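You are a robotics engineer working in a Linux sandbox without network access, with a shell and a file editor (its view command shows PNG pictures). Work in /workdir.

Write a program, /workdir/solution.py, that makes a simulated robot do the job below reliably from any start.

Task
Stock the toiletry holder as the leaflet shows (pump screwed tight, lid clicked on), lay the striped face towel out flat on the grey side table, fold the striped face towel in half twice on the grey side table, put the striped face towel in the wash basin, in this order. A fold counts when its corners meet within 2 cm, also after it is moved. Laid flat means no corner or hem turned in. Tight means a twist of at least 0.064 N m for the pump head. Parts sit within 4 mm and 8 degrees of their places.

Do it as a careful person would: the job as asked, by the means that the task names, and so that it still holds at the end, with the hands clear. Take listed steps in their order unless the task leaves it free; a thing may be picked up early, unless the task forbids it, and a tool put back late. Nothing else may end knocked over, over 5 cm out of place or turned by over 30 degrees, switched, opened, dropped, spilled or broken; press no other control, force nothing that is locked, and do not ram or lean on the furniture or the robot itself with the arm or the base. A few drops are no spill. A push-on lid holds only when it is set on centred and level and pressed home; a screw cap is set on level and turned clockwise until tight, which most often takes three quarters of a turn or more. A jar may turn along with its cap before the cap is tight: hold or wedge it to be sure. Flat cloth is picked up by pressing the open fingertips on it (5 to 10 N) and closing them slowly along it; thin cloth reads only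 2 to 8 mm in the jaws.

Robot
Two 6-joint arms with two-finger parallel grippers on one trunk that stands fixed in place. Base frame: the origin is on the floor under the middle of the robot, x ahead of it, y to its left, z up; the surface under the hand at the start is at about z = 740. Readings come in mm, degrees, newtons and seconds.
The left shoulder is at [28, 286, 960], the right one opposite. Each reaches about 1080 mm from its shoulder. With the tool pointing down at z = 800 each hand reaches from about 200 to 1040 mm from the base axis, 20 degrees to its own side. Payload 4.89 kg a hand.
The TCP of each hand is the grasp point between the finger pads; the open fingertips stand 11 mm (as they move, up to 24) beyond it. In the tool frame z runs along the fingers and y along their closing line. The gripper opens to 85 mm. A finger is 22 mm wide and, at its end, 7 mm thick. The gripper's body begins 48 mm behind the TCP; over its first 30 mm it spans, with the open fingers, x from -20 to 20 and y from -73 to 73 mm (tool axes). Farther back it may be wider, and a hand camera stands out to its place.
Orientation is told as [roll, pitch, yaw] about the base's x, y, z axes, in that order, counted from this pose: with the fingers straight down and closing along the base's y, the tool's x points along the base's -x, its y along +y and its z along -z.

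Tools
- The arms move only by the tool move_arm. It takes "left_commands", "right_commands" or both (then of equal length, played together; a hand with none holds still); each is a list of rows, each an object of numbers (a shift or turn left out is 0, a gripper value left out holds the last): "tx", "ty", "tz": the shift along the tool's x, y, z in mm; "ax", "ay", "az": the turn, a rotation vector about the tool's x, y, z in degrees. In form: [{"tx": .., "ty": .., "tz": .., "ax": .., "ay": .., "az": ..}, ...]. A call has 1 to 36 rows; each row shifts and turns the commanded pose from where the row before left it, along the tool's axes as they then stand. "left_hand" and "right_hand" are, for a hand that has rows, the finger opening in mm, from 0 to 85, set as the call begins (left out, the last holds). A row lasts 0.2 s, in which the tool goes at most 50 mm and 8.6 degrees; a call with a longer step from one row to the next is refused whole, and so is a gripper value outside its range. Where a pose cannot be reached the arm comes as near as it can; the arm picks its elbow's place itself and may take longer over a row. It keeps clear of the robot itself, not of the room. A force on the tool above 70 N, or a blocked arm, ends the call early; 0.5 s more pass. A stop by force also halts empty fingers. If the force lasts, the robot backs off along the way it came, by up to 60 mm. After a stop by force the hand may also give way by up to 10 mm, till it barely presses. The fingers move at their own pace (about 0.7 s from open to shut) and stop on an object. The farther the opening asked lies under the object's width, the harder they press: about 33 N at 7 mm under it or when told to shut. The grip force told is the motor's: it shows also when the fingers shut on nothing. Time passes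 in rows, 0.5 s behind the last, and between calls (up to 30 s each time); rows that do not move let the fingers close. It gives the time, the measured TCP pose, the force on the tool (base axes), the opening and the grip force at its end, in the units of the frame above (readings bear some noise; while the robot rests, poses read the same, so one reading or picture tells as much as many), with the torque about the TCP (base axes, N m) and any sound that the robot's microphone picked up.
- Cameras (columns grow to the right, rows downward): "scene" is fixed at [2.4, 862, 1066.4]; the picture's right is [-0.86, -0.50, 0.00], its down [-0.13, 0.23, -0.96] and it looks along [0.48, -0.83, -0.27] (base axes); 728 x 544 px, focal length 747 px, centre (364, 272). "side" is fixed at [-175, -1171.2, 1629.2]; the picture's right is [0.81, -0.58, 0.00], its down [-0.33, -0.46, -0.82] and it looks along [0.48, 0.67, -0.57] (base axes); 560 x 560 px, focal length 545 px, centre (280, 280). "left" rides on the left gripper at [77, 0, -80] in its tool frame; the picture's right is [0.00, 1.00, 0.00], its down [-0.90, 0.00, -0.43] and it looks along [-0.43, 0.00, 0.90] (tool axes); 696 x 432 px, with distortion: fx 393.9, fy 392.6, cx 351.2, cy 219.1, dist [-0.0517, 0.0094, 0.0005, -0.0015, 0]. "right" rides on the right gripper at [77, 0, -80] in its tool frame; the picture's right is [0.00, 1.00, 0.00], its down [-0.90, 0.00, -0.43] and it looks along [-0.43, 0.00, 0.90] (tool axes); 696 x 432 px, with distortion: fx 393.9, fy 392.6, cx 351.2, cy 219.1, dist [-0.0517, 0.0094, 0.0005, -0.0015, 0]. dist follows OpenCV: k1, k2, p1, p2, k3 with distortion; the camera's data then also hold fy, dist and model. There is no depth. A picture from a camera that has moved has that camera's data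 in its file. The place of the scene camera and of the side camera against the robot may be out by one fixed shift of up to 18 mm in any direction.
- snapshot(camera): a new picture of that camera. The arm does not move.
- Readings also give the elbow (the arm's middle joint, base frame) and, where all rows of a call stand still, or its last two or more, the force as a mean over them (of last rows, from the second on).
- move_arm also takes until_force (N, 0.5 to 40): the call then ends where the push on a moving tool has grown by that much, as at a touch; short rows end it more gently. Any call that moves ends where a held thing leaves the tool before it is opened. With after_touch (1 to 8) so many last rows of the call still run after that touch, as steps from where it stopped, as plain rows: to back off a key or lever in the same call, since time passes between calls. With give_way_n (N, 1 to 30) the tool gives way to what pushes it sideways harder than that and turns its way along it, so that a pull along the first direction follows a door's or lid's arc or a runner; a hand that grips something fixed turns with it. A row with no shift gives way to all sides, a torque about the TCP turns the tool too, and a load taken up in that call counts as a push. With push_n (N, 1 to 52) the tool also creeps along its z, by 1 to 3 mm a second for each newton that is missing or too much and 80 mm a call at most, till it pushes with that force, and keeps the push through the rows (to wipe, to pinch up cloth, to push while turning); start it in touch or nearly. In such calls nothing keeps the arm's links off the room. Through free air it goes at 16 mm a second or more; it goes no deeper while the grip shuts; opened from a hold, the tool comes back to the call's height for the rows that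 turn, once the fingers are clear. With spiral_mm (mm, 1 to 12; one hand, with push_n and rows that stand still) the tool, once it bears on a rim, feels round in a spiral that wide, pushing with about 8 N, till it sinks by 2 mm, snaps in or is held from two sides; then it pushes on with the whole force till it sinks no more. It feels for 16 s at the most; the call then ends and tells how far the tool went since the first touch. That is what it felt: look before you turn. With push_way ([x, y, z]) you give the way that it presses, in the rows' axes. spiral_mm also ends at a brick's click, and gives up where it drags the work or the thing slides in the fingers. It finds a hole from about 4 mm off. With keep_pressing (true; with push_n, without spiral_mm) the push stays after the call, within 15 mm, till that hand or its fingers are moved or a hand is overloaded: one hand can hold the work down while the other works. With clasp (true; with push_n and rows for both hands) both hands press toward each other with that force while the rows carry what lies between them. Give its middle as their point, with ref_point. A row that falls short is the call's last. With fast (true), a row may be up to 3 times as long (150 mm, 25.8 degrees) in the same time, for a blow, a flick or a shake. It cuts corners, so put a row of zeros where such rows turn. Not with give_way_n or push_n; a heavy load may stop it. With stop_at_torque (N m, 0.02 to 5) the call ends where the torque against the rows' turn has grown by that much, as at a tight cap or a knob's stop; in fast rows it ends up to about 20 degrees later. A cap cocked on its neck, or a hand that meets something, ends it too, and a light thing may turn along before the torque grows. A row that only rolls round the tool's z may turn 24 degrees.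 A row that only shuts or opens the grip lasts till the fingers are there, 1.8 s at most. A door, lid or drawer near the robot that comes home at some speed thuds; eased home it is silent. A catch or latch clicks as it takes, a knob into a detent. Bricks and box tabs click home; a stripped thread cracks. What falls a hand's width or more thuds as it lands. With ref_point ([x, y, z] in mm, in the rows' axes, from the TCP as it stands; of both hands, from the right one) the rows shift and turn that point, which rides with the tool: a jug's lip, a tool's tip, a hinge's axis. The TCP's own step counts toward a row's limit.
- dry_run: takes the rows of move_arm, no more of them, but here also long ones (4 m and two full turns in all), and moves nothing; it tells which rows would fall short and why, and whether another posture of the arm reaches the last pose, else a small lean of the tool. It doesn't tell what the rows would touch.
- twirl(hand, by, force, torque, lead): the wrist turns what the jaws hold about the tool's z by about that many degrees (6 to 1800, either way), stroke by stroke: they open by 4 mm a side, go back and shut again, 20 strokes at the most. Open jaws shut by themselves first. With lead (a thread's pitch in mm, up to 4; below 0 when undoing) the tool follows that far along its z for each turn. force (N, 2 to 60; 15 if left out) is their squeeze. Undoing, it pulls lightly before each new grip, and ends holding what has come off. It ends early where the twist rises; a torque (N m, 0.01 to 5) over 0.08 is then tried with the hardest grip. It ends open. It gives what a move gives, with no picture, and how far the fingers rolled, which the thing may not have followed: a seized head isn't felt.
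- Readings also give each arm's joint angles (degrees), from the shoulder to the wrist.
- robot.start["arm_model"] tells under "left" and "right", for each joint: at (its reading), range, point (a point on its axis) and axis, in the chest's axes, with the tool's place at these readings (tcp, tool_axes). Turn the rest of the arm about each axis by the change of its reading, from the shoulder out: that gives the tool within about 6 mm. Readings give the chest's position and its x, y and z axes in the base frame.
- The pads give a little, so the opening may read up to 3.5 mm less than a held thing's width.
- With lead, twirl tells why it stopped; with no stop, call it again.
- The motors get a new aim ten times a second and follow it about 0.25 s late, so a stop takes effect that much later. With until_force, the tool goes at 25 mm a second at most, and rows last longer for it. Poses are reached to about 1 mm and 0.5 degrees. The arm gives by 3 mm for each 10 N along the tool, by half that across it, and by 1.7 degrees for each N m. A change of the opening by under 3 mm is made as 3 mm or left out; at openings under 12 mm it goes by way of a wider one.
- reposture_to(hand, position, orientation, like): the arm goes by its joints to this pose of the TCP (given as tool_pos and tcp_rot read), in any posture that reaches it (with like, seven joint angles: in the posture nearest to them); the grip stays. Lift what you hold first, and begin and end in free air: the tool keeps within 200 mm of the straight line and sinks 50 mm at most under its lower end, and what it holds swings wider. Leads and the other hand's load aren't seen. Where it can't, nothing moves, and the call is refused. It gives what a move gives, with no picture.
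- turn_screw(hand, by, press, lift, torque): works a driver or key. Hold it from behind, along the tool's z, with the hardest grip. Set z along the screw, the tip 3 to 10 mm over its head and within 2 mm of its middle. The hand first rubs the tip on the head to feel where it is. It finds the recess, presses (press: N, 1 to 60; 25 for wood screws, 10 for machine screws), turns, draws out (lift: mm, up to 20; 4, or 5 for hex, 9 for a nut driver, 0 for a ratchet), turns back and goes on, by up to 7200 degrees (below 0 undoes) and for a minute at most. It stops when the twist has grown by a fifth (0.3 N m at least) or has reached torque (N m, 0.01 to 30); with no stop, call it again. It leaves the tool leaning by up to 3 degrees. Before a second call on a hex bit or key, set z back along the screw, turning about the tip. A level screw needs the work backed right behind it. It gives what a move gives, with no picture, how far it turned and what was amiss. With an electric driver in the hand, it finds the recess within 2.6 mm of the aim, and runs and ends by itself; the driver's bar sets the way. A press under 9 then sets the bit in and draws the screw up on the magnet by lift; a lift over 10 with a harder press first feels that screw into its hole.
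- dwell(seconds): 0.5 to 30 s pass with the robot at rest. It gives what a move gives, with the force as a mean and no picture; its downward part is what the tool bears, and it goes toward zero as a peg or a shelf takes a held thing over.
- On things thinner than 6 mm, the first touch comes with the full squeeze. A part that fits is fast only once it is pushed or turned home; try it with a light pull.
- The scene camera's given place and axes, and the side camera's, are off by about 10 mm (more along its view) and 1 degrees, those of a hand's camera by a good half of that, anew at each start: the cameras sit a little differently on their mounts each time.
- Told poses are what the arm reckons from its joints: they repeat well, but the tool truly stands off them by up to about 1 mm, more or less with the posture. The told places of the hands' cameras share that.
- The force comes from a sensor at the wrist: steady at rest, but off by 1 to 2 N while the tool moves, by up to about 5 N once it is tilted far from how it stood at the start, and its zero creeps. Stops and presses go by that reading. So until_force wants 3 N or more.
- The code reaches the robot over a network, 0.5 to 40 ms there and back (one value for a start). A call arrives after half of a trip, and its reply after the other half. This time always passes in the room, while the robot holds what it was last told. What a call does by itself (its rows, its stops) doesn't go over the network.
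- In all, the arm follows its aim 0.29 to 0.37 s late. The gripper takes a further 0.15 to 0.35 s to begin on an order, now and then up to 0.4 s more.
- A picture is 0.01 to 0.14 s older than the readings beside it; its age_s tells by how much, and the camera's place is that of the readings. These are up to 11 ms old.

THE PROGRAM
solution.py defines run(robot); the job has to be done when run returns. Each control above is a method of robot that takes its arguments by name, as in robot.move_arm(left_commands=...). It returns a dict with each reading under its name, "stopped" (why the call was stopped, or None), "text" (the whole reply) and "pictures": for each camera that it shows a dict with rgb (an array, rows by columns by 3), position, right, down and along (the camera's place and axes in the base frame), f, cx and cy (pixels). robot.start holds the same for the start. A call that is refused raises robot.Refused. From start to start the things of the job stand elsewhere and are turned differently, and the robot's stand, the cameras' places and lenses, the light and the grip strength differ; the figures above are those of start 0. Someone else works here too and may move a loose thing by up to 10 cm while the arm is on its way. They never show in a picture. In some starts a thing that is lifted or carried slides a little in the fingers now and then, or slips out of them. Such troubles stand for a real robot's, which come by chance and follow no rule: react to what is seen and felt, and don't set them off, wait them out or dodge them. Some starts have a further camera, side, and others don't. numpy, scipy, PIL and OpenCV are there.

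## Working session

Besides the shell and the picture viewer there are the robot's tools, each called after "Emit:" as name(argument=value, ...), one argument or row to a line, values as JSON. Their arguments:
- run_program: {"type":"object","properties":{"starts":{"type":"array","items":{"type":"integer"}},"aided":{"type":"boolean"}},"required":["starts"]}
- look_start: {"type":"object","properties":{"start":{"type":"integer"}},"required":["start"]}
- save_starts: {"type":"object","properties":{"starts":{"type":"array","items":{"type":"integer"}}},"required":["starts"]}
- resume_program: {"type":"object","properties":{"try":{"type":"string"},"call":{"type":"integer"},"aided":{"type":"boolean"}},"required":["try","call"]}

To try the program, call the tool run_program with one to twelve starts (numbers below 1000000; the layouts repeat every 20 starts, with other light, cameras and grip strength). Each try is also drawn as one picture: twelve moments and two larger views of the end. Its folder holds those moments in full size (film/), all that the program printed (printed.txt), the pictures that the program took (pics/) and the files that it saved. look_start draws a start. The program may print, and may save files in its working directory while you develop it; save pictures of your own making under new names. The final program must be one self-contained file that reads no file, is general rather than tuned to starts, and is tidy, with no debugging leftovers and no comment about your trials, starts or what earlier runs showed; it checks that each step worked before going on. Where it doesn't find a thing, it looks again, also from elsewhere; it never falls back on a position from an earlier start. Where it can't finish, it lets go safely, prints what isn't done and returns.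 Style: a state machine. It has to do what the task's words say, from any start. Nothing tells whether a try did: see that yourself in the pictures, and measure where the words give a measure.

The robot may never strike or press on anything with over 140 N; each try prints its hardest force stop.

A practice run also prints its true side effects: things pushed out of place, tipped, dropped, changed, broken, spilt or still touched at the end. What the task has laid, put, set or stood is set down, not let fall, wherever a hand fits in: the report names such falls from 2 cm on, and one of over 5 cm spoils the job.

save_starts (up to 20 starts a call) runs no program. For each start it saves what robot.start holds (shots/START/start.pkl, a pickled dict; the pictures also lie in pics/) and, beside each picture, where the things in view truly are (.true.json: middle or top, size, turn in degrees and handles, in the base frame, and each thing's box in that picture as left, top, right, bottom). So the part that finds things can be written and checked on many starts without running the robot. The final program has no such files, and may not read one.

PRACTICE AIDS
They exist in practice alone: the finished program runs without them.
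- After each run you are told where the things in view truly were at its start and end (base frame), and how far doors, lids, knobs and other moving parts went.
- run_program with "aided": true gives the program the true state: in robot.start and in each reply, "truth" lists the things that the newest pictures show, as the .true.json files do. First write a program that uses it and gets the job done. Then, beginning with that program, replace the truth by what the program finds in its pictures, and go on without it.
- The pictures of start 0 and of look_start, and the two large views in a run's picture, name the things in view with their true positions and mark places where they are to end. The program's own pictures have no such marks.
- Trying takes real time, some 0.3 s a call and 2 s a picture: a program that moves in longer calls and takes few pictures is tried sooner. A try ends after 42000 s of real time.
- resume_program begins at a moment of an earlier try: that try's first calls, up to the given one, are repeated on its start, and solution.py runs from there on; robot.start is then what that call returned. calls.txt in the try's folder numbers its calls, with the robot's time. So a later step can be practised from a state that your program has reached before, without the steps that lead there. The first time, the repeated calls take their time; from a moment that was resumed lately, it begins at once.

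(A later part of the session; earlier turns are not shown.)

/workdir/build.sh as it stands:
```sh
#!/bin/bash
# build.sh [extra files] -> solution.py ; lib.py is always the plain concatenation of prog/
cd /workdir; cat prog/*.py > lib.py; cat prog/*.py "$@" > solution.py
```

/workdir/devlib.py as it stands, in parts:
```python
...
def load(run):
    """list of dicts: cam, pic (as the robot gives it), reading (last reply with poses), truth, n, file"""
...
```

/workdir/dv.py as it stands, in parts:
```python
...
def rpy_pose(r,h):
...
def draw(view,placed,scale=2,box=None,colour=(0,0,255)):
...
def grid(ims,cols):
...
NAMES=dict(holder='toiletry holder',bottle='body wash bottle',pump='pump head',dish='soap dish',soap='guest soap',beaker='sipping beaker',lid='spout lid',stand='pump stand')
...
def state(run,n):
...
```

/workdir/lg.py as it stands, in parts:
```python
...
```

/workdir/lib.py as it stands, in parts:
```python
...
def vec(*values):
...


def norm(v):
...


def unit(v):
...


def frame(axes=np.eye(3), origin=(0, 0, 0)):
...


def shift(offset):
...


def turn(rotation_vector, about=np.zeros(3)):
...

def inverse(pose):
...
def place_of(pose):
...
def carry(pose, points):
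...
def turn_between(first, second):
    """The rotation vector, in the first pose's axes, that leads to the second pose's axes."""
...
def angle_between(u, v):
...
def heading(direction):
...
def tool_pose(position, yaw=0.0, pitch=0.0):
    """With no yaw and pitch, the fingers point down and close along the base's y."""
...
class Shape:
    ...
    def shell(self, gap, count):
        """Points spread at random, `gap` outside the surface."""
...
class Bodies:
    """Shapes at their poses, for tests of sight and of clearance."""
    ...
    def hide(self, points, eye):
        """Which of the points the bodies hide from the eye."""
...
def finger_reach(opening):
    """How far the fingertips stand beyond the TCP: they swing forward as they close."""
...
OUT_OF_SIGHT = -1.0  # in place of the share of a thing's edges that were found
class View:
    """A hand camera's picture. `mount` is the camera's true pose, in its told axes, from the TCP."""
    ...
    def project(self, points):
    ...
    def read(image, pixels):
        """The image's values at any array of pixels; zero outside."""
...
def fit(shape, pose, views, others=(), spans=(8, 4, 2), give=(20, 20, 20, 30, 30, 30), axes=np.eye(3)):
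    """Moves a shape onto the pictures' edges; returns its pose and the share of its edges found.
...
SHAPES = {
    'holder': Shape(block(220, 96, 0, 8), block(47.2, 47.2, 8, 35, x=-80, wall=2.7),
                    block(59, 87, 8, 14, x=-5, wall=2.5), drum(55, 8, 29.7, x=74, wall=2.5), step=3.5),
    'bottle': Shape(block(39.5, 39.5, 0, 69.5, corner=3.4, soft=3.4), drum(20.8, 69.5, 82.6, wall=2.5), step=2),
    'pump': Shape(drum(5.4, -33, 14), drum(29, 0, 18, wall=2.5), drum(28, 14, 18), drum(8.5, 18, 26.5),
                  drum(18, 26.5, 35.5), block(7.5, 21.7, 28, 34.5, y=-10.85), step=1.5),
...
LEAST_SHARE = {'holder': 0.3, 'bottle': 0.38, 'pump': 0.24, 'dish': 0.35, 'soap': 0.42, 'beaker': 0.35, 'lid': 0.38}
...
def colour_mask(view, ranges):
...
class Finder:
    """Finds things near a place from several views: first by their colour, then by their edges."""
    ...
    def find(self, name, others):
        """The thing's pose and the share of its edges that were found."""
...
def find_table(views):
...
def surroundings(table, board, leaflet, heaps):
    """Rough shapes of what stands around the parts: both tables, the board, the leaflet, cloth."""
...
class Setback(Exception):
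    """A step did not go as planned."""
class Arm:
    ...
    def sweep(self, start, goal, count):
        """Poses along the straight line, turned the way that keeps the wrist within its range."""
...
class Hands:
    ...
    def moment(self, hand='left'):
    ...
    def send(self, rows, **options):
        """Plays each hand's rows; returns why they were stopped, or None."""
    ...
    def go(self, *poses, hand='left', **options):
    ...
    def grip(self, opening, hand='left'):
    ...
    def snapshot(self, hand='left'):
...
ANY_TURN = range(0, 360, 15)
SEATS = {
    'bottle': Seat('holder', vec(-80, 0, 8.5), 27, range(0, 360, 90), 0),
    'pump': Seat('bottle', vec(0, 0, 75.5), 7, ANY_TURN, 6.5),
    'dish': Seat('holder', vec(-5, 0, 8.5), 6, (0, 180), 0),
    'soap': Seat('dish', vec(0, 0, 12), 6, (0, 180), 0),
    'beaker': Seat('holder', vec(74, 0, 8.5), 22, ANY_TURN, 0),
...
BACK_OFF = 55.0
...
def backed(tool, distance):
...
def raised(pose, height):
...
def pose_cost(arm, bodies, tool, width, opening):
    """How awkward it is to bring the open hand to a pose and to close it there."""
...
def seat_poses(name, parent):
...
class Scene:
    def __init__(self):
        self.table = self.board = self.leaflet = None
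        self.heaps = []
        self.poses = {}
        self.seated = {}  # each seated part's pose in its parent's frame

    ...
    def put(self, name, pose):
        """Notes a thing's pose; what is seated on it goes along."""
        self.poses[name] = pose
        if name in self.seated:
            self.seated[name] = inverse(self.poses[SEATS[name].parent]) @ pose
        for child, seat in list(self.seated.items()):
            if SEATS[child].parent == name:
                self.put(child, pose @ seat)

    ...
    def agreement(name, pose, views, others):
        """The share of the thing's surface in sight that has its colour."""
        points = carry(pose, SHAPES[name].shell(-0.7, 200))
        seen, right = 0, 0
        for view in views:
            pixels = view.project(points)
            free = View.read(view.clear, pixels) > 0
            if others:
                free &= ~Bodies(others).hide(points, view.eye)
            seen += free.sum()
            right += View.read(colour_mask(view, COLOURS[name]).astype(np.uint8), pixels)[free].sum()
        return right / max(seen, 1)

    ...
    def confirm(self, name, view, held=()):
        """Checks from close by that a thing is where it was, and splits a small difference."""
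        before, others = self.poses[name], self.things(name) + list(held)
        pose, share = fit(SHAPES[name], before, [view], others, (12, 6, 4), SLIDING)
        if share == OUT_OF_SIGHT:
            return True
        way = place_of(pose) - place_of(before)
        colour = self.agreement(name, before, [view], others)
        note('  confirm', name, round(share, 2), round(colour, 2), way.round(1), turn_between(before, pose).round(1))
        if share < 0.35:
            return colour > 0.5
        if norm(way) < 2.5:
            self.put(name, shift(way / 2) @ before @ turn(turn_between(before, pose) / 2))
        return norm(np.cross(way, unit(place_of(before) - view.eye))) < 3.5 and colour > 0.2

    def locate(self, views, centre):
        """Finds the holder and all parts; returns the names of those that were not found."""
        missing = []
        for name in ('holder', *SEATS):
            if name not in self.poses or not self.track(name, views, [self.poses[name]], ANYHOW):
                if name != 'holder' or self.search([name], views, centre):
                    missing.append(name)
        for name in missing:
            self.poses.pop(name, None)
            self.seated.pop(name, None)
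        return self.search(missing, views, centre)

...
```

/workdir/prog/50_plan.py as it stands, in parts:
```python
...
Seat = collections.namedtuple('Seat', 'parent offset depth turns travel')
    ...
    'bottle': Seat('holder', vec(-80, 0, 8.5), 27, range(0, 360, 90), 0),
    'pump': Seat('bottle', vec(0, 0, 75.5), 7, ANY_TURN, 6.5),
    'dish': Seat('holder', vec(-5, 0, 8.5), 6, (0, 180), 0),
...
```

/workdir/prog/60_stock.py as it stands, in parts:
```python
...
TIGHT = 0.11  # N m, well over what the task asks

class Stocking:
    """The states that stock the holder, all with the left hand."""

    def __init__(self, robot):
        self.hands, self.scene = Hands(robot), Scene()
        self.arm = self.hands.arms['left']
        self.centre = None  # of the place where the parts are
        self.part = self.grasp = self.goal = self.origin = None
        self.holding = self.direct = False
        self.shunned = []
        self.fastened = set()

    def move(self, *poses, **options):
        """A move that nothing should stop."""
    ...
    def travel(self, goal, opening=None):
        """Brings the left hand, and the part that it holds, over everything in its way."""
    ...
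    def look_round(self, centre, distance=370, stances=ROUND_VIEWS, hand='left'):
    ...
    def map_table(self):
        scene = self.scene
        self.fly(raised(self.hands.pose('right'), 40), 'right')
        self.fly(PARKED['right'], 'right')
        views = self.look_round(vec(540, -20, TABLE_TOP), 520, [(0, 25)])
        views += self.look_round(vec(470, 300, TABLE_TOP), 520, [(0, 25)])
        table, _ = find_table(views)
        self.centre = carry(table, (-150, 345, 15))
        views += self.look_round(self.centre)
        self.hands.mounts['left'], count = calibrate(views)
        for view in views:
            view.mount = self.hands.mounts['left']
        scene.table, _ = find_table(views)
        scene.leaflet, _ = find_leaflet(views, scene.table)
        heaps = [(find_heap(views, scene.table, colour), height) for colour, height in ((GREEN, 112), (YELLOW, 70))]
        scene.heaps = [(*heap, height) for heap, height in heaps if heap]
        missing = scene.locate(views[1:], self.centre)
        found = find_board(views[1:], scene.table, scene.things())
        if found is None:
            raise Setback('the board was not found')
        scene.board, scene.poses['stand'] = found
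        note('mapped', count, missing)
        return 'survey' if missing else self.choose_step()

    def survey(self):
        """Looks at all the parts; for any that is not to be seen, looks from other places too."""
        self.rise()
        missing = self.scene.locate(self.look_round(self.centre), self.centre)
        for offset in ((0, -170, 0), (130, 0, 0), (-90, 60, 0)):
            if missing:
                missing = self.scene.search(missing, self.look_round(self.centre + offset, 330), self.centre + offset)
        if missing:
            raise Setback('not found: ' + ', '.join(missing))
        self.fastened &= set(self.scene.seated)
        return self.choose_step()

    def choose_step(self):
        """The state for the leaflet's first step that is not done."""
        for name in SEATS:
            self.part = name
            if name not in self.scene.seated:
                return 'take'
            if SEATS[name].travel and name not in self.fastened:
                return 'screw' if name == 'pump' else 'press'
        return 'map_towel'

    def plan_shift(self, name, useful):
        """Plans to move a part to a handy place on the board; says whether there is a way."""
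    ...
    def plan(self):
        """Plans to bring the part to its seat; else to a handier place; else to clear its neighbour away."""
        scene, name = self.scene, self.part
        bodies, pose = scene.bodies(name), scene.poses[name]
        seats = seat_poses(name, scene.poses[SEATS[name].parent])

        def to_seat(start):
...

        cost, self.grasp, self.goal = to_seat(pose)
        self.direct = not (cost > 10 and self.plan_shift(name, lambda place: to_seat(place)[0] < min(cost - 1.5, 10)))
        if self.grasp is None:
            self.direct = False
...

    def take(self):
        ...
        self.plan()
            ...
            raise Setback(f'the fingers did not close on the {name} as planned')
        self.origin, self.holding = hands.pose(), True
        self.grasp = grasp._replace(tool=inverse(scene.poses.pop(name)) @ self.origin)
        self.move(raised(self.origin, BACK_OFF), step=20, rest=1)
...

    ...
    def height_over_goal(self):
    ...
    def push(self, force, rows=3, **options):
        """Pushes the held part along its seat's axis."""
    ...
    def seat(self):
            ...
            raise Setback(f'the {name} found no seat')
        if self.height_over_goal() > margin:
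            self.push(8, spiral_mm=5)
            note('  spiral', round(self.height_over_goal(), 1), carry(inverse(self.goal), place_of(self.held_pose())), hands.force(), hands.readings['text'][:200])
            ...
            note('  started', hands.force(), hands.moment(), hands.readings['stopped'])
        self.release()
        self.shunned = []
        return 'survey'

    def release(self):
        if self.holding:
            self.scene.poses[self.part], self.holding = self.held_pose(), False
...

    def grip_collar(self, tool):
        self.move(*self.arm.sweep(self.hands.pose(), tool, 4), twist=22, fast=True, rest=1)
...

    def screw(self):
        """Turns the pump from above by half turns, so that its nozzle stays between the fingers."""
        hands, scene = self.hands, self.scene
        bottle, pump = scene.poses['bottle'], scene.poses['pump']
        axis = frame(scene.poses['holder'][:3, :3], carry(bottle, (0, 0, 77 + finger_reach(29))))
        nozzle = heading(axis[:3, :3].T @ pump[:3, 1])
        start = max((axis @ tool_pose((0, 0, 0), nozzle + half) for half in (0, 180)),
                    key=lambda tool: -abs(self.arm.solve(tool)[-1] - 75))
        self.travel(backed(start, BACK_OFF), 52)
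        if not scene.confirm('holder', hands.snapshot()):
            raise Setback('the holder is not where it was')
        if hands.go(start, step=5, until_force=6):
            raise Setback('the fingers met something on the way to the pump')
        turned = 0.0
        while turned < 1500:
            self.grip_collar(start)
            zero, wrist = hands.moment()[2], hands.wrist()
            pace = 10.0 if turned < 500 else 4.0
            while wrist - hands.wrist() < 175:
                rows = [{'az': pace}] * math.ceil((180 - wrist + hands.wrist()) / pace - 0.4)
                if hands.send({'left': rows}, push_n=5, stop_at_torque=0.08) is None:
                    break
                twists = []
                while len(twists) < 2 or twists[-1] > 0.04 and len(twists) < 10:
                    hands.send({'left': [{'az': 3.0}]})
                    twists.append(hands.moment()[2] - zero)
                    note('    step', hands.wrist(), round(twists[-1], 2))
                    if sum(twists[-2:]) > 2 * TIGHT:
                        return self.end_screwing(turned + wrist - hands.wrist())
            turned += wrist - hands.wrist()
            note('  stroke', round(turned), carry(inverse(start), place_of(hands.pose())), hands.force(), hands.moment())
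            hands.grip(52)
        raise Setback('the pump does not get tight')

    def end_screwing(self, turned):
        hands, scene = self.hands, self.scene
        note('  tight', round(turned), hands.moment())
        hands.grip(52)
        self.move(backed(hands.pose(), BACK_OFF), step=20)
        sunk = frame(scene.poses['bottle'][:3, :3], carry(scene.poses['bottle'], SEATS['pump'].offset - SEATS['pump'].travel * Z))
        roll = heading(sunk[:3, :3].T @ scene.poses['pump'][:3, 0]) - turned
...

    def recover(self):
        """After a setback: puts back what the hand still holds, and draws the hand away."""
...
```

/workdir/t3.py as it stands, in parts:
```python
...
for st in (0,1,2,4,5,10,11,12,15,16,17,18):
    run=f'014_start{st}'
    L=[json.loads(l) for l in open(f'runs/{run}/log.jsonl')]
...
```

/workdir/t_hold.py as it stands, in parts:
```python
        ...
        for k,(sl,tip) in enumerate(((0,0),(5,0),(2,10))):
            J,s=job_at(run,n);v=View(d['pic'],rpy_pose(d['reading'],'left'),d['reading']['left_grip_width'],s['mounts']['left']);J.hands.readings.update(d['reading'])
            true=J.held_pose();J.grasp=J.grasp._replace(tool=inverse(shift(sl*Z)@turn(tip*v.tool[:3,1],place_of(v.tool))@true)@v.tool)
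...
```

```bash
cd /workdir; cat > prog/55_scene.py <<'EOF'

# ---------------------------------------------------------------------------------------------
# What is known about the table
# ---------------------------------------------------------------------------------------------

# How far a thing is expected to have turned about, and shifted along, three axes.
SLIDING = (0.03, 0.03, 5, 8, 8, 0.03)
ANYHOW = (10, 10, 10, 10, 10, 10)


def note(*words):
    print(*words)


class Scene:
    def __init__(self):
        self.table = self.board = self.leaflet = None
        self.heaps = []
        self.poses = {}
        self.seated = {}  # each seated part's pose in its parent's frame
        self.fastened = set()

    def things(self, *without):
        return [(SHAPES[name], pose) for name, pose in self.poses.items() if name not in without]

    def bodies(self, *without):
        return Bodies(surroundings(self.table, self.board, self.leaflet, self.heaps) + self.things(*without))

    def riders(self, name):
        return [child for child in self.seated if SEATS[child].parent == name]

    def put(self, name, pose):
        """Notes a thing's pose; what is seated on it goes along."""
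        self.poses[name] = pose
        if name in self.seated:
            self.seated[name] = inverse(self.poses[SEATS[name].parent]) @ pose
        for child in self.riders(name):
            self.put(child, pose @ self.seated[child])

    def seat(self, name, pose):
        """Notes that a part is in its seat, turned about the seat's axis as in the pose."""
        seat, parent = SEATS[name], self.poses[SEATS[name].parent]
        sunk = seat.travel * (name in self.fastened)
        self.seated[name] = shift(seat.offset - sunk * Z) @ turn(heading(parent[:3, :3].T @ pose[:3, 0]) * Z)
        self.put(name, parent @ self.seated[name])

    def agreement(self, name, pose, views, others):
        """The share of the thing's surface in sight that has its colour."""
        points = carry(pose, SHAPES[name].shell(-0.7, 200))
        seen, right = 0, 0
        for view in views:
            pixels = view.project(points)
            free = View.read(view.clear, pixels) > 0
            if others:
                free &= ~Bodies(others).hide(points, view.eye)
            seen += free.sum()
            right += View.read(colour_mask(view, COLOURS[name]).astype(np.uint8), pixels)[free].sum()
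        return right / max(seen, 1)

    def track(self, name, views):
        """Refines a thing's pose; says whether the pictures bear it out."""
        if name not in self.poses:
            return False
        others, (pose, share) = self.things(name), (None, OUT_OF_SIGHT)
        for spans in ((4, 2, 2), (12, 6, 3, 2)):
            if share < 1.5 * LEAST_SHARE[name]:
                pose, share = max((pose, share), fit(SHAPES[name], self.poses[name], views, others, spans, ANYHOW),
                                  key=share_of)
        note('  track', name, round(share, 2), round(self.agreement(name, pose, views, others), 2) if share > 0 else 0, share > 0 and (place_of(pose) - place_of(self.poses[name])).round(1))
        if share < LEAST_SHARE[name] or share < 0.6 and self.agreement(name, pose, views, others) < 0.3:
            return False
        self.put(name, pose)
        return True

    def sits(self, name, views):
        """Whether the pictures show a part down in its seat, rather than perched on it or gone."""
        shape, seat, others = SHAPES[name], self.poses[name], self.things(name)
        level, share = fit(shape, seat, views, others, (4, 2, 2), SLIDING, seat[:3, :3])
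        _, best = fit(shape, seat, views, others, (12, 6, 3, 2), ANYHOW)
        across = norm((carry(inverse(self.poses[SEATS[name].parent]), place_of(level)) - SEATS[name].offset)[:2])
        note('  sits', name, round(share, 2), round(best, 2), round(across, 1), round(self.agreement(name, level, views, others), 2))
        if share < 0.75 * max(best, LEAST_SHARE[name]) or across > 3.5:
            return False
        self.put(name, level)
        return True

    def confirm(self, name, view, held=()):
        """Checks from close by that a thing is where it was, and splits a small difference."""
        shape, before, others = SHAPES[name], self.poses[name], self.things(name) + list(held)
        pose, share = fit(shape, before, [view], others, (12, 6, 4), SLIDING)
        if share == OUT_OF_SIGHT:
            return True
        old, new = (carry(place, shape.shell(0, 300)) for place in (before, pose))
        seen = View.read(view.clear, view.project(old)) > 0
        aside = np.sum(norm(np.cross(new - old, unit(old - view.eye))) * seen) / max(seen.sum(), 1)
        way = place_of(pose) - place_of(before)
        note('  confirm', name, round(share, 2), round(self.agreement(name, before, [view], others), 2), round(aside, 1), way.round(1), turn_between(before, pose).round(1))
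        if share < 0.35:
            return self.agreement(name, before, [view], others) > 0.35
        if norm(way) < 2.5:
            self.put(name, shift(way / 2) @ before @ turn(turn_between(before, pose) / 2))
        return aside < 4

    def locate(self, views, centre):
        """Finds the holder and all parts; returns the names of those that were not found."""
        if not self.track('holder', views) and self.search(['holder'], views, centre):
            return ['holder']
        missing = []
        for name in reversed(SEATS):
            if name in self.seated and (self.riders(name) or self.sits(name, views)):
                continue
            self.seated.pop(name, None)
            if not self.track(name, views):
                self.poses.pop(name, None)
                missing.append(name)
        return self.search(missing, views, centre)

    def search(self, missing, views, centre):
        """Seeks things near a place and in their seats; returns the names of those that were not found."""
        finder, lost = Finder(views, centre, 260) if missing else None, set(missing)
        for name in (name for name in COLOURS if name in missing):
            pose, share = finder.find(name, self.things(name, *(self.seated if name == 'holder' else ())))
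            note('  find', name, round(share, 2))
            if share > LEAST_SHARE[name]:
                self.put(name, pose)
                lost.remove(name)
        for name, seat in SEATS.items():
            if name in self.seated or seat.parent not in self.poses:
                continue
            if name in lost:
                self.seat(name, self.poses[seat.parent])
                if self.sits(name, views) and self.agreement(name, self.poses[name], views, self.things(name)) > 0.3:
                    lost.remove(name)
                else:
                    del self.seated[name], self.poses[name]
            elif name in self.poses and self.near_seat(name):
                self.seat(name, self.poses[name])
        return [name for name in missing if name in lost]

    def near_seat(self, name):
        seat, pose = SEATS[name], self.poses[name]
        seats = seat_poses(name, self.poses[seat.parent])
        offset = carry(inverse(seats[0]), place_of(pose))
        if seat.turns is ANY_TURN:
            angle = angle_between(seats[0][:3, 2], pose[:3, 2])
        else:
            angle = min(norm(turn_between(other, pose)) for other in seats)
        if norm(offset[:2]) < 20: note('  misfit', name, offset.round(1), round(angle, 1))
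        return norm(offset[:2]) < 3.5 and -4 - seat.travel < offset[2] < max(3, seat.depth / 4) and angle < 6.5
EOF
python - <<'EOF'
p='/workdir/prog/60_stock.py';s=open(p).read()
def rep(a,b):
    global s
    assert s.count(a)==1,(a,s.count(a))
    s=s.replace(a,b)
rep("        self.shunned = []\n        self.fastened = set()\n","        self.shunned = []\n")
rep("        self.fastened &= set(self.scene.seated)\n","        self.scene.fastened &= set(self.scene.seated)\n")
rep("name not in self.fastened:","name not in self.scene.fastened:")
rep("self.direct = not (cost > 10 and self.plan_shift(name, lambda place: to_seat(place)[0] < min(cost - 1.5, 10)))",
    "self.direct = not (cost > 11 and self.plan_shift(name, lambda place: to_seat(place)[0] < min(cost - 4, 13)))")
rep("        if self.height_over_goal() > margin:\n","        if self.height_over_goal() > margin and name != 'soap':\n")
rep("""        self.release()
        self.shunned = []
        return 'survey'

    def release""","""        self.release()
        self.scene.seat(name, self.scene.poses[name])
        self.shunned = []
        return 'survey'

    def release""")
rep("        self.origin, self.holding = hands.pose(), True\n","        self.origin, self.holding, hands.sounds = hands.pose(), True, ''\n        scene.seated.pop(name, None)\n")
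a=s.index("    def grip_collar");b=s.index("    def recover")
s=s[:a]+'''    def screw(self):
        """Turns the pump from above by half turns, so that its nozzle stays between the fingers."""
        hands, scene = self.hands, self.scene
        holder = scene.poses['holder']
        axis = frame(holder[:3, :3], carry(scene.poses['bottle'], (0, 0, 77 + finger_reach(29))))
        home = axis @ tool_pose((0, 0, 0), 90 - heading(holder[:3, 0]))
        stroke = 210 - (120 - heading(scene.poses['pump'][:3, 1])) % 180
        start = home @ turn((180 - stroke) * Z)
        self.travel(backed(start, BACK_OFF), 52)
        if not scene.confirm('holder', hands.snapshot()):
            raise Setback('the holder is not where it was')
        if hands.go(start, step=5, until_force=6):
            raise Setback('the fingers met something on the way to the pump')
        turned, tight = 0.0, False
        while not tight and turned < 1300:
            self.move(*self.arm.sweep(hands.pose(), start, 4), twist=22, fast=True, rest=1)
            if not 25 < hands.grip(21) < 32:
                raise Setback('the fingers did not close on the collar of the pump')
            wrist = hands.wrist()
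            tight = self.tighten(wrist - stroke, 10.0 if turned + stroke < 600 else 4.0)
            turned += wrist - hands.wrist()
            note('  stroke', round(turned), tight, carry(inverse(start), place_of(hands.pose())), hands.force(), hands.moment())
            hands.grip(52)
            start, stroke = home, 180
        self.move(backed(hands.pose(), BACK_OFF), step=20)
        if tight:
            scene.fastened.add('pump')
        scene.seat('pump', scene.poses['pump'] @ turn(-turned * Z))
        return 'survey' if tight else 'take'

    def tighten(self, last_wrist, pace):
        """Turns the held collar until the wrist is at an angle; says whether it got tight on the way."""
        hands = self.hands
        zero = hands.moment()[2]
        while hands.wrist() > last_wrist + 5:
            rows = [{'az': pace}] * math.ceil((hands.wrist() - last_wrist) / pace - 0.4)
            if hands.send({'left': rows}, push_n=5, stop_at_torque=0.08) is None:
                break
            twists = []
            while len(twists) < 2 or twists[-1] > 0.04 and len(twists) < 10:
                hands.send({'left': [{'az': 3.0}]})
                twists.append(hands.moment()[2] - zero)
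                note('    step', hands.wrist(), round(twists[-1], 2))
                if sum(twists[-2:]) > 2 * TIGHT:
                    return True
        return False

    def press(self):
        """Presses the lid with the fingertips on both sides of its spout, until it is heard to click."""
        hands, scene = self.hands, self.scene
        self.goal = lid = scene.poses['lid']
        bodies = scene.bodies('lid', 'beaker')
        tools = [lid @ tool_pose((0, 0, 10.8 + finger_reach(26)), yaw) for yaw in ANY_TURN]
        tool = min(tools, key=lambda tool: pose_cost(self.arm, bodies, tool, 26, 26))
        self.travel(backed(tool, 45), 26)
        if not scene.confirm('lid', hands.snapshot()):
            raise Setback('the lid is not where it was')
        self.move(backed(tool, 12))
        if not hands.go(backed(tool, -6), step=3, until_force=4):
            raise Setback('the fingers did not find the lid')
        for force in (12, 20, 30, 40, 50):
            if not clicked(hands.sounds):
                self.push(force, 4)
                note('  press', force, hands.force(), carry(inverse(tool), place_of(hands.pose())), hands.sounds)
        self.move(backed(tool, 45), step=15, left_hand=32.0)
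        if not clicked(hands.sounds):
            return 'take'
        scene.fastened.add('lid')
        scene.seat('lid', lid)
        return 'survey'

'''+s[b:]
rep("class Stocking:","def clicked(sounds):\n    return 'snap' in sounds or 'click' in sounds\n\n\nclass Stocking:")
open(p,'w').write(s)
EOF
./build.sh dev_tail.py x.py
cat > t4.py <<'EOF'
from dv import *
import sys
# replay surveys of run 014 with the seat hypothesis
lines=[]
lib.note=lambda *w: lines.append(w)
for st in sys.argv[1:]:
    run=f'014_start{st}';D=devlib.load(run);out=[];seen=set()
    for f in sorted(glob.glob(f'runs/{run}/state_*_survey.pkl')):
        n=int(f.split('state_')[1][:3]);s=state(run,n)
        S=[d for d in D if d['n']>n][:4]
        if len(S)<4: continue
        V=[View(d['pic'],rpy_pose(d['reading'],'left'),d['reading']['left_grip_width'],s['mounts']['left']) for d in S]
        T={}
        for d in S: T.update(d['truth'])
        sc=Scene();vars(sc).update(s['scene']);sc.fastened=set(s['job']['fastened']);sc.seated={}
        sc.track('holder',V)
        H=sc.poses['holder'];hz=T[NAMES['holder']]['centre'][2]
        want=dict(bottle=33,pump=66,dish=1,soap=15,beaker=27,lid=69)
        for k in SEATS:
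            t=T.get(NAMES[k])
            if not t or k not in sc.poses or SEATS[k].parent not in sc.seated and SEATS[k].parent!='holder': continue
            seat=seat_poses(k,sc.poses[SEATS[k].parent])[0]
            if norm(np.array(t['centre'])[:2]-place_of(seat)[:2])<9 and abs(t['centre'][2]-hz-want[k])<7:
                if k=='pump' and t['centre'][2]-hz<66: sc.fastened.add('pump')
                sc.seat(k,sc.poses[k])
        key=(tuple(sc.seated),tuple(sc.fastened))
        if key in seen: continue
        seen.add(key);row=[]
        for k in sc.seated:
            if not sc.riders(k):
                keep=dict(sc.poses),dict(sc.seated)
                ok=sc.sits(k,V);a=lines[-1]
                sc.poses,sc.seated=dict(keep[0]),dict(keep[1])
                sc.poses[k]=raised(sc.poses[k],-5);sc.sits(k,V);b=lines[-1]
                sc.poses,sc.seated=keep
                row.append(f"{k[:4]} {a[2]:.2f}/{a[3]:.2f} {a[4]}{'' if ok else ' NO'} ({b[2]/b[3]:.2f})")
        out.append(' '.join(row[-2:]))
    print(st,' | '.join(out).replace('0.','.'))
EOF
export OMP_NUM_THREADS=1 OPENBLAS_NUM_THREADS=1; (python t4.py 0 2 4 5 10 11 > o1.txt 2>&1 &  python t4.py 12 15 16 17 18 > o2.txt 2>&1; wait); cat o1.txt o2.txt
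```

```text
0 bott .44/.46 .2 (.59) | pump .30/.32 .9 (.47) | pump .29/.26 1.2 (.50) | pump .26/.24 1.2 (.58) dish .52/.51 .5 (.72)
2 bott .51/.54 .8 (.61)
4 bott .59/.60 .4 (.60) | pump .32/.36 .6 (.50) | pump .28/.31 .8 (.42) | pump .26/.30 .9 (.40) dish .52/.52 .2 (.57) | pump .26/.29 .9 (.45) soap .68/.65 .8 (.81) | soap .68/.69 .7 (.84) beak .64/.71 1.2 (.61) | soap .66/.67 .7 (.83) lid .53/.62 1.3 (.40)
5 bott .51/.60 1.1 (.52) | pump .33/.36 1.0 (.50) | pump .25/.30 .6 (.37) | pump .26/.32 .7 (.38) dish .61/.66 .9 (.56) | pump .23/.32 .7 NO (.44) soap .55/.62 1.3 (1.00) | soap .57/.63 1.8 (.81) beak .54/.62 1.5 (.65) | pump .26/.32 1.5 (.38) beak .55/.62 1.5 (.63) | soap .59/.64 1.7 (.73) lid .44/.59 1.3 NO (.42)
10 bott .64/.69 1.1 (.57) | pump .38/.40 1.3 (.52) | pump .37/.38 .2 (.53) | pump .35/.37 .4 (.51) dish .66/.67 .5 (.61) | pump .37/.38 .3 (.53) soap .68/.69 .9 (.89)
11  | bott .57/.71 .7 (.58) | pump .38/.39 .5 (.77) | pump .28/.35 .5 (.37) | pump .23/.37 1.5 NO (.46) dish .49/.49 .9 (.67) | pump .26/.40 1.4 NO (.45) soap .64/.66 1.0 (.74) | soap .64/.67 1.3 (.71) beak .65/.70 1.4 (.60) | soap .64/.67 1.4 (.76) lid .52/.59 3.1 (.36) | soap .37/.44 4.1 NO (.57) beak .65/.69 1.5 (.57) | dish .54/.42 1.2 (.90) beak .66/.70 1.7 (.59)
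Traceback (most recent call last):
  File "/workdir/t4.py", line 17, in <module>
    H=sc.poses['holder'];hz=T[NAMES['holder']]['centre'][2]
      ~~~~~~~~^^^^^^^^^^
KeyError: 'holder'
```

```bash
cd /workdir; export OMP_NUM_THREADS=1 OPENBLAS_NUM_THREADS=1; cat > t2.py <<'EOF'
from dv import *
ims=[]
for run,n in (('014_start17',166),('014_start5',214),('014_start11',302)):
    D=devlib.load(run);s=state(run,n)
    S=[d for d in D if d['n']>n][:4]
    V=[View(d['pic'],rpy_pose(d['reading'],'left'),d['reading']['left_grip_width'],s['mounts']['left']) for d in S]
    sc=Scene();vars(sc).update(s['scene']);sc.fastened={'pump'};lib.note=lambda *w:None
    sc.track('holder',V)
    for k in list(sc.seated): sc.seat(k,sc.poses[k])
    for v in V:
        c=carry(sc.poses['pump'],(0,0,5))
        ims.append(np.hstack([draw(v,[(SHAPES['stand'],shift((0,0,0)))],3,(c,120)),draw(v,sc.things(),3,(c,120))]))
cv2.imwrite('v/a.png',grid(ims,4))
EOF
python t2.py
```

```text
(no output)
```

View /workdir/v/a.png

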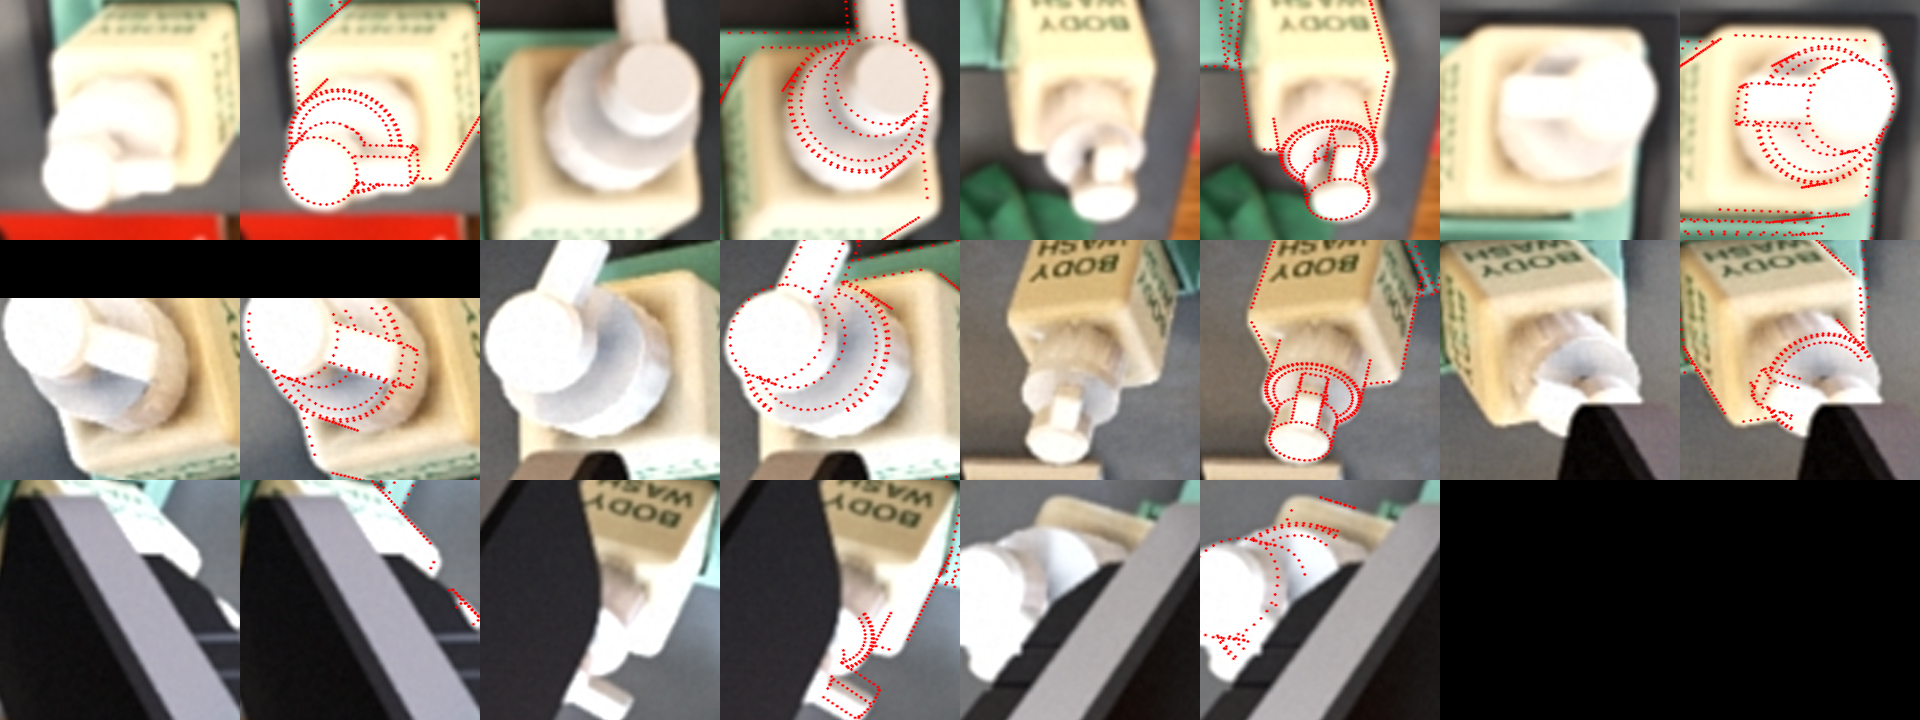

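```bash
cd /workdir; python - <<'EOF'
p='/workdir/prog/55_scene.py';s=open(p).read()
def rep(a,b):
    global s
    assert s.count(a)==1,(a,s.count(a))
    s=s.replace(a,b)
rep("        return right / max(seen, 1)\n","        return (right + 5) / (seen + 10)\n")
rep('"""Whether the pictures show a part down in its seat, rather than perched on it or gone."""','"""Whether a part is down in its seat: the pictures show it neither perched on it nor gone."""')
rep("""        if share < 0.75 * max(best, LEAST_SHARE[name]) or across > 3.5:
            return False
        self.put(name, level)
        return True
""","""        if best > share + 0.17 or share < LEAST_SHARE[name] and self.agreement(name, seat, views, others) < 0.3:
            return False
        if share > LEAST_SHARE[name] and across < 2.5:
            self.put(name, level)
        return share < 0.5 or across < 3.8
""")
rep("""            if name in lost:
                self.seat(name, self.poses[seat.parent])
                if self.sits(name, views) and self.agreement(name, self.poses[name], views, self.things(name)) > 0.3:
                    lost.remove(name)
                else:
                    del self.seated[name], self.poses[name]
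            elif name in self.poses and self.near_seat(name):
""","""            if name in lost:
                self.poses[name] = seat_poses(name, self.poses[seat.parent])[0]
                if self.track(name, views):
                    lost.remove(name)
                else:
                    del self.poses[name]
            if name in self.poses and self.near_seat(name):
""")
rep("""    def riders(self, name):""","""    def centre(self):
        \"\"\"The place to look at: between the holder and the parts that are still to go into it.\"\"\"
        if 'holder' not in self.poses:
            return carry(self.table, (-140, 345, 15))
        holder = place_of(self.poses['holder'])
        loose = [place_of(self.poses[name]) for name in SEATS if name in self.poses and name not in self.seated]
        return (holder + np.mean(loose or [holder], 0)) / 2 + 20 * Z

    def riders(self, name):""")
open(p,'w').write(s)
p='/workdir/prog/60_stock.py';s=open(p).read()
rep("        self.centre = None  # of the place where the parts are\n","")
rep("""        table, _ = find_table(views)
        self.centre = carry(table, (-150, 345, 15))
        views += self.look_round(self.centre)
""","""        scene.table, _ = find_table(views)
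        centre = scene.centre()
        views += self.look_round(centre)
""")
rep("scene.locate(views[1:], self.centre)","scene.locate(views[1:], centre)")
rep("""        missing = self.scene.locate(self.look_round(self.centre), self.centre)
        for offset in ((0, -170, 0), (130, 0, 0), (-90, 60, 0)):
            if missing:
                missing = self.scene.search(missing, self.look_round(self.centre + offset, 330), self.centre + offset)
""","""        centre = self.scene.centre()
        missing = self.scene.locate(self.look_round(centre), centre)
        for x, y in ((-220, 380), (-140, 170), (-10, 345), (-200, -100)):
            if missing:
                centre = carry(self.scene.table, (x, y, 15))
                missing = self.scene.search(missing, self.look_round(centre, 330), centre)
""")
open(p,'w').write(s)
p='/workdir/prog/50_plan.py';s=open(p).read()
rep("Seat('bottle', vec(0, 0, 75.5), 7, ANY_TURN, 6.5)","Seat('bottle', vec(0, 0, 75.5), 7, ANY_TURN, 5.3)")
open(p,'w').write(s)
EOF
./build.sh dev_tail.py x.py; sed -i "s/        sc.track('holder',V)/        if not sc.track('holder',V): continue/" t4.py
export OMP_NUM_THREADS=1 OPENBLAS_NUM_THREADS=1; (python t4.py 5 11 17 > o1.txt 2>&1 &  python t4.py 12 15 16 18 > o2.txt 2>&1; wait); cat o1.txt o2.txt; python nts.py 014_start4 215 300 | cut -c1-400;  python nts.py 014_start12 170 260 | cut -c1-300; python nts.py 014_start15 30 60 | cut -c1-300
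```

```text
5 bott .51/.60 1.1 (.52) | pump .33/.36 1.0 (.50) | pump .29/.30 .4 (.57) | pump .31/.32 .4 (.56) dish .61/.66 .9 (.56) | pump .29/.32 .4 (.56) soap .55/.62 1.3 (1.00) | soap .57/.63 1.8 (.81) beak .54/.62 1.5 (.65) | pump .30/.32 1.1 (.59) beak .55/.62 1.5 (.63) | soap .59/.64 1.7 (.73) lid .44/.59 1.3 (.42)
11  | bott .57/.71 .7 (.58) | pump .38/.39 .5 (.77) | pump .34/.35 .6 (.74) | pump .35/.37 1.5 (.65) dish .49/.49 .9 (.67) | pump .37/.40 .9 (.42) soap .64/.66 1.0 (.74) | soap .64/.67 1.3 (.71) beak .65/.70 1.4 (.60) | soap .64/.67 1.4 (.76) lid .52/.59 3.1 (.36) | soap .37/.44 4.1 (.57) beak .65/.69 1.5 (.57) | dish .54/.42 1.2 (.90) beak .66/.70 1.7 (.59)
17 bott .38/.43 1.4 (.58) | pump .30/.33 1.4 (.45) | pump .26/.28 1.6 (.43) | pump .24/.24 2.0 (.46) dish .37/.43 1.3 (.60) | pump .27/.27 2.0 (.48) soap .56/.64 2.8 (.69) | soap .44/.55 3.8 (.91) beak .52/.59 2.8 (.47)
12 bott .51/.51 1.1 (.65) | pump .43/.46 .6 (.66) | pump .43/.42 .2 (.88) | pump .45/.43 .7 (.72) dish .67/.67 .2 (.67) | pump .43/.41 .6 (.76) soap .59/.62 1.3 (1.03)
15 bott .56/.64 .4 (.62) | pump .42/.44 .4 (.55) | pump .44/.39 1.0 (.59) | pump .42/.39 1.6 (.62) dish .69/.68 .9 (.66) | pump .44/.40 .9 (.60) soap .54/.72 3.6 NO (.71)
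16  | bott .46/.47 1.4 (.64) | pump .25/.35 1.3 (.60) | pump .21/.35 1.5 (.63) | pump .26/.36 1.8 (.58) dish .52/.56 1.1 (.68) | pump .25/.35 1.9 (.60) soap .53/.55 2.6 (.89)
18 bott .58/.60 1.0 (.51) | pump .39/.40 .5 (.57) | pump .36/.37 .3 (.59) | pump .35/.36 .5 (.53) dish .71/.71 .4 (.65) | pump .36/.37 .4 (.51) soap .64/.64 .4 (.89)

bring lid 220: hold 0.72 54.9; 
seat lid 223: seat True 4.0; spiral 2.6 [5.39 1.68 2.59]; 
survey lid 227: T beaker 0.39 0.57 [2.1 1.4 -1.5]; T lid 0.57 0.76 [2.4 4. 1.9]; M bottle [0.7 1.3 1.7]; M pump [0.8 -7. 1.8]; M dish [0.8 0.6 2.5]; M soap [1.8 1.3 5.1]; M beaker [2.5 -4.2 1.7]; M lid [5.5 5.7 1.9]; 
take beaker 236: shift lid 1.5 55 [440.49 275.08 746.44] 0; plan lid inf False 55 75 3 0; confirm lid 0.68 0.87 [0 0.2 0.] [0 0.1 -1.5]; grip 54.9 16.9; 
put_aside lid 242: hold 0.8 54.9; 
survey lid 248: T beaker 0.7 0.89 [-2.9 -1.8 4.9]; M bottle [0.6 1.7 1.5]; M pump [0.4 -6.6 1.]; M dish [0.8 0.6 3.2]; M soap [1.7 1.3 4.8]; M beaker [1.2 0.3 0.3]; 
take lid 257: plan lid 1.3 True 55 75 1 3; grip 52.8 12.3; 
bring lid 263: hold 0.62 54.9; 
seat lid 266: seat True -0.9; 
survey lid 269: M bottle [1.3 1.3 1.5]; M pump [0.8 -7.1 1.]; M dish [1. 0.3 2.6]; M soap [1.5 1.2 4.5]; M beaker [1.3 0.4 1.4]; M lid [0.4 1.1 1.3]; 
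press lid 278: confirm lid 0.68 0.86 [-0.1 0 -0.] [0.1 0.1 -1.8]; press 12 [-1.4 0.8 10.8] [0.25 -0.21 1.82]; press 22 [-4.7 2. 21.2] [0.38 -0.07 3.61] snap; !! the hand was stopped: stopped in row 3 (left hand): the held thing left the tool; the commanded pose is now the measured one; 
recover lid 285: 
survey lid 287: T beaker 0.56 0.61 [0.4 2.1 3.9]; T lid 0.59 0.76 [-1.4 -3.3 -4.8]; M bottle [0.9 2. 1.3]; M pump [0.5 -6.8 0.8]; M dish [0.9 1. 3.]; M soap [2. 2.1 5.2]; M beaker [1.3 4.2 2.5]; M lid [3.9 -3.8 3.]; 
take beaker 296: shift lid 1.7 55 [440.49 275.08 746.44] 0; plan lid inf False 55 75 2 0; grip 54.9 19.4;

take soap 174: plan soap 1.4 True 68 85 2 0; grip 68.0 33.4; 
bring soap 180: hold 0.56 68.0; 
seat soap 183: seat True 1.1; 
survey soap 186: T dish 0.65 0.29 [0.2 0.2 -0.1]; T soap 0.68 0.88 [3.6 -0.5 -5.2]; find dish 0.0; M bottle [0.7 1. 1.9]; M pump [0.6 -5.9 3.3]; T dish 0.63 0.32 False; find dish 0.0; M bottle [0.7 1. 1.9]; M pump [0.6 -5.9 3.3]; T dish 0.74 0.17 False; find dish 0.22; M bottle [0.7 1. 1.9]; M pump 
recover soap 219: 
survey soap 219: find dish 0.0; M bottle [1.4 1.5 1.8]; M pump [0.5 -6. 2.4]; T dish 0.65 0.25 False; find dish 0.0; M bottle [1.4 1.5 1.8]; M pump [0.5 -6. 2.4]; T dish 0.84 0.13 False; find dish 0.24; M bottle [1.4 1.5 1.8]; M pump [0.5 -6. 2.4]; T dish 0.67 0.46 False; M dish [0.3 1.3 0.6]; M soa
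take soap 243: !! there is no way to take the soap; 
recover soap 243: 
survey soap 243: T dish 0.69 0.34 [0 -0.1 -1.]; find dish 0.0; M bottle [0.7 2.7 1.2]; M pump [1.4 -7. 0.9]; T dish 0.69 0.33 False; find dish 0.0; M bottle [0.7 2.7 1.2]; M pump [1.4 -7. 0.9]; T dish 0.83 0.17 False; find dish 0.23; M bottle [0.7 2.7 1.2]; M pump [1.4 -7. 0.9]; T dish 0.6 0.27 Fals

take pump 33: plan pump 9.0 True 29 49 63 44; !! the fingers met something on the way to the pump; 
recover pump 37: 
survey pump 39: M bottle [1.1 0.8 0.8]; 
take pump 48: shift pump 4.4 29 [441.62 353.76 765.14] 90; plan pump 11.1 False 29 49 18 18; grip 28.7 36.0; 
put_aside pump 54: hold 0.54 28.7; moved? 0.64 [0 0.3 0.1] [0 0.2 -2.2]; 
survey pump 60: M bottle [1.1 0.8 0.8];
```

```bash
cd /workdir; python lg.py 014_start4 221 229 beaker lid holder| cut -c1-330; python lg.py 014_start4 265 289 beaker lid holder| grep -v fast | uniq -f1 | cut -c1-250;  python lg.py 014_start11 297 304 beaker lid| cut -c1-250;python lg.py 014_start11 321 326 beaker lid| cut -c1-250; python lg.py 014_start5 244 250 beaker lid| cut -c1-200
```

```text
221 {left: 4} [665.0, 316.4, 863.3] [-0.5, -0.5, 0.8] 54.9 
222 snap [('holder', [653.0, 244.0, 764.0], 2), ('beaker', [661.0, 318.0, 791.0], 2), ('ut lid', [664.0, 316.0, 854.0], 3)]
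223 {left: 4, until_force: 5} [665.2, 316.2, 851.0] [-0.4, -0.2, 0.5] 54.9 
224 {left: 11, until_force: 4} [663.8, 316.6, 842.5] [-1.3, 0.0, 2.6] 54.9 stopped in row 7 (left hand): the force on the tool changed by as much as was asked; the commanded pose now lies on the row's line, as far along as the tool got
225 {left: 3, push_n: 8, spiral_mm: 5} [660.9, 311.9, 841.1] [0.6, 3.8, 6.9] 54.9 the left tool went since the first touch: [-2.9, -4.8, -1.0]
226 {left: 1, left_hand: 65.0} [660.8, 312.4, 842.0] [-0.3, -0.3, 0.6] 65.3 
227 {left: 3} [662.3, 309.6, 892.6] [-0.3, -0.4, 0.0] 65.3 
228 {left: 2} [662.3, 309.5, 960.4] [-0.6, -0.3, 0.7] 65.3 
229 {left: 6, fast: True, left_hand: 85.0} [567.5, 300.2, 1029.4] [-0.6, -1.2, 0.5] 85.3 
265 snap [('holder', [654.0, 244.0, 764.0], 2), ('beaker', [661.0, 316.0, 791.0], 2), ('ut lid', [664.0, 314.0, 858.0], 2)]
266 {left: 4, until_force: 5} [664.5, 314.5, 856.8] [-0.8, -0.8, 1.7] 54.9 
267 {left: 11, until_force: 4} [663.6, 315.2, 843.1] [-0.4, -0.6, 2.4] 54.9 stopped in row 9 (left hand): the force on the tool changed by as much as was asked; the commanded pose now lies on the row's line, as far along as the tool got
268 {left: 1, left_hand: 65.0} [664.5, 314.5, 843.0] [-0.9, -0.8, 1.3] 65.3 
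269 {left: 3} [666.1, 313.4, 897.9] [-0.9, -0.8, -0.1] 65.3 
270 {left: 2} [666.2, 314.6, 960.2] [-0.7, -0.6, 0.7] 65.3 
272 snap [('holder', [654.0, 244.0, 764.0], 2), ('beaker', [662.0, 316.0, 791.0], 2), ('ut lid', [663.0, 315.0, 834.0], 2)]
281 {left: 1} [666.3, 315.4, 867.7] [-0.4, -0.3, 1.1] 25.5 
282 {left: 7, until_force: 4} [665.1, 315.8, 855.1] [-0.4, -0.3, 2.6] 25.5 stopped in row 7 (left hand): the force on the tool changed by as much as was asked; the commanded pose now lies on the row's line, as far along as the tool got
283 {left: 4, push_n: 12} [665.2, 315.8, 853.9] [-1.4, 0.8, 10.8] 26.5 
284 {left: 4, push_n: 22} [665.3, 315.8, 852.1] [-4.7, 2.0, 21.2] 28.9 heard: snap
285 {left: 4} [665.6, 314.9, 871.0] [-0.6, -1.0, 0.7] 25.5 stopped in row 3 (left hand): the held thing left the tool; the commanded pose is now the measured one
286 {left: 1, left_hand: 37.5} [665.6, 315.0, 871.1] [-0.8, -0.8, 0.6] 37.7 
287 {left: 3} [667.1, 314.7, 915.7] [-0.5, -0.8, 0.8] 37.7 
288 {left: 1} [667.6, 314.8, 960.2] [-0.7, -1.0, 0.7] 37.7 
297 {left: 9} [566.7, 324.5, 866.0] [0.2, 0.3, -0.9] 54.9 
298 snap [('beaker', [563.0, 327.0, 790.0], 1), ('ut lid', [563.0, 325.0, 857.0], 1)]
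299 {left: 4, until_force: 5} [567.4, 325.3, 852.3] [0.1, 1.0, -0.6] 54.9 
300 {left: 11, until_force: 4} [567.4, 325.4, 841.7] [1.2, 0.4, 0.5] 54.9 stopped in row 9 (left hand): the force on the tool changed by as much as was asked; the commanded pose now lies on the row's line, as far along as the tool got
301 {left: 1, left_hand: 65.0} [567.4, 325.4, 841.7] [0.7, 0.6, -0.9] 64.7 
302 {left: 3} [576.7, 322.2, 895.1] [0.4, 1.3, -1.7] 64.7 
303 {left: 2} [576.7, 322.3, 960.6] [0.8, 0.6, -1.4] 64.7 
304 {left: 6, fast: True, left_hand: 85.0} [360.3, 302.6, 1030.8] [1.3, 0.8, -0.9] 84.8 
321 {left: 11, until_force: 4} [562.2, 332.5, 845.2] [0.1, 1.3, -0.1] 54.9 stopped in row 4 (left hand): the force on the tool changed by as much as was asked; the commanded pose now lies on the row's line, as far along as the tool got
322 {left: 3, push_n: 8, spiral_mm: 5} [560.3, 336.4, 838.3] [0.1, -3.9, 9.0] 54.9 the left tool went since the first touch: [-1.8, 4.2, -6.2]
323 {left: 1, left_hand: 65.0} [560.4, 336.4, 839.2] [0.1, 0.7, -0.5] 65.7 
324 {left: 3} [556.9, 340.3, 888.8] [-0.2, 0.9, -1.6] 65.7 
325 {left: 2} [556.0, 340.6, 959.7] [-0.4, 1.5, -0.7] 65.7 
326 {left: 6, fast: True, left_hand: 85.0} [360.7, 303.4, 1030.2] [1.4, 1.4, -0.7] 85.2 
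244 {left: 4, push_n: 12} [599.7, 428.5, 852.6] [-2.5, -0.8, 11.3] 26.5 
245 {left: 4, push_n: 22} [600.0, 428.3, 851.4] [-5.4, -0.6, 21.6] 26.8 heard: snap
246 {left: 4} [599.1, 429.0, 866.2] [-1.3, -0.4, -0.8] 16.5 stopped in row 3 (left hand): the held thing left the tool; the commanded pose is now the measured one
247 {left: 1, left_hand: 28.5} [599.1, 428.9, 866.1] [-1.4, -0.6, -0.7] 28.5 
248 {left: 3} [598.7, 428.9, 911.5] [-1.1, -0.6, -1.0] 28.5 
249 {left: 2} [598.9, 428.7, 959.6] [-1.1, -0.5, -1.0] 28.5 
250 {left: 6, fast: True, left_hand: 85.0} [502.6, 400.3, 1030.1] [-0.9, -0.9, -0.2] 84.8 
```

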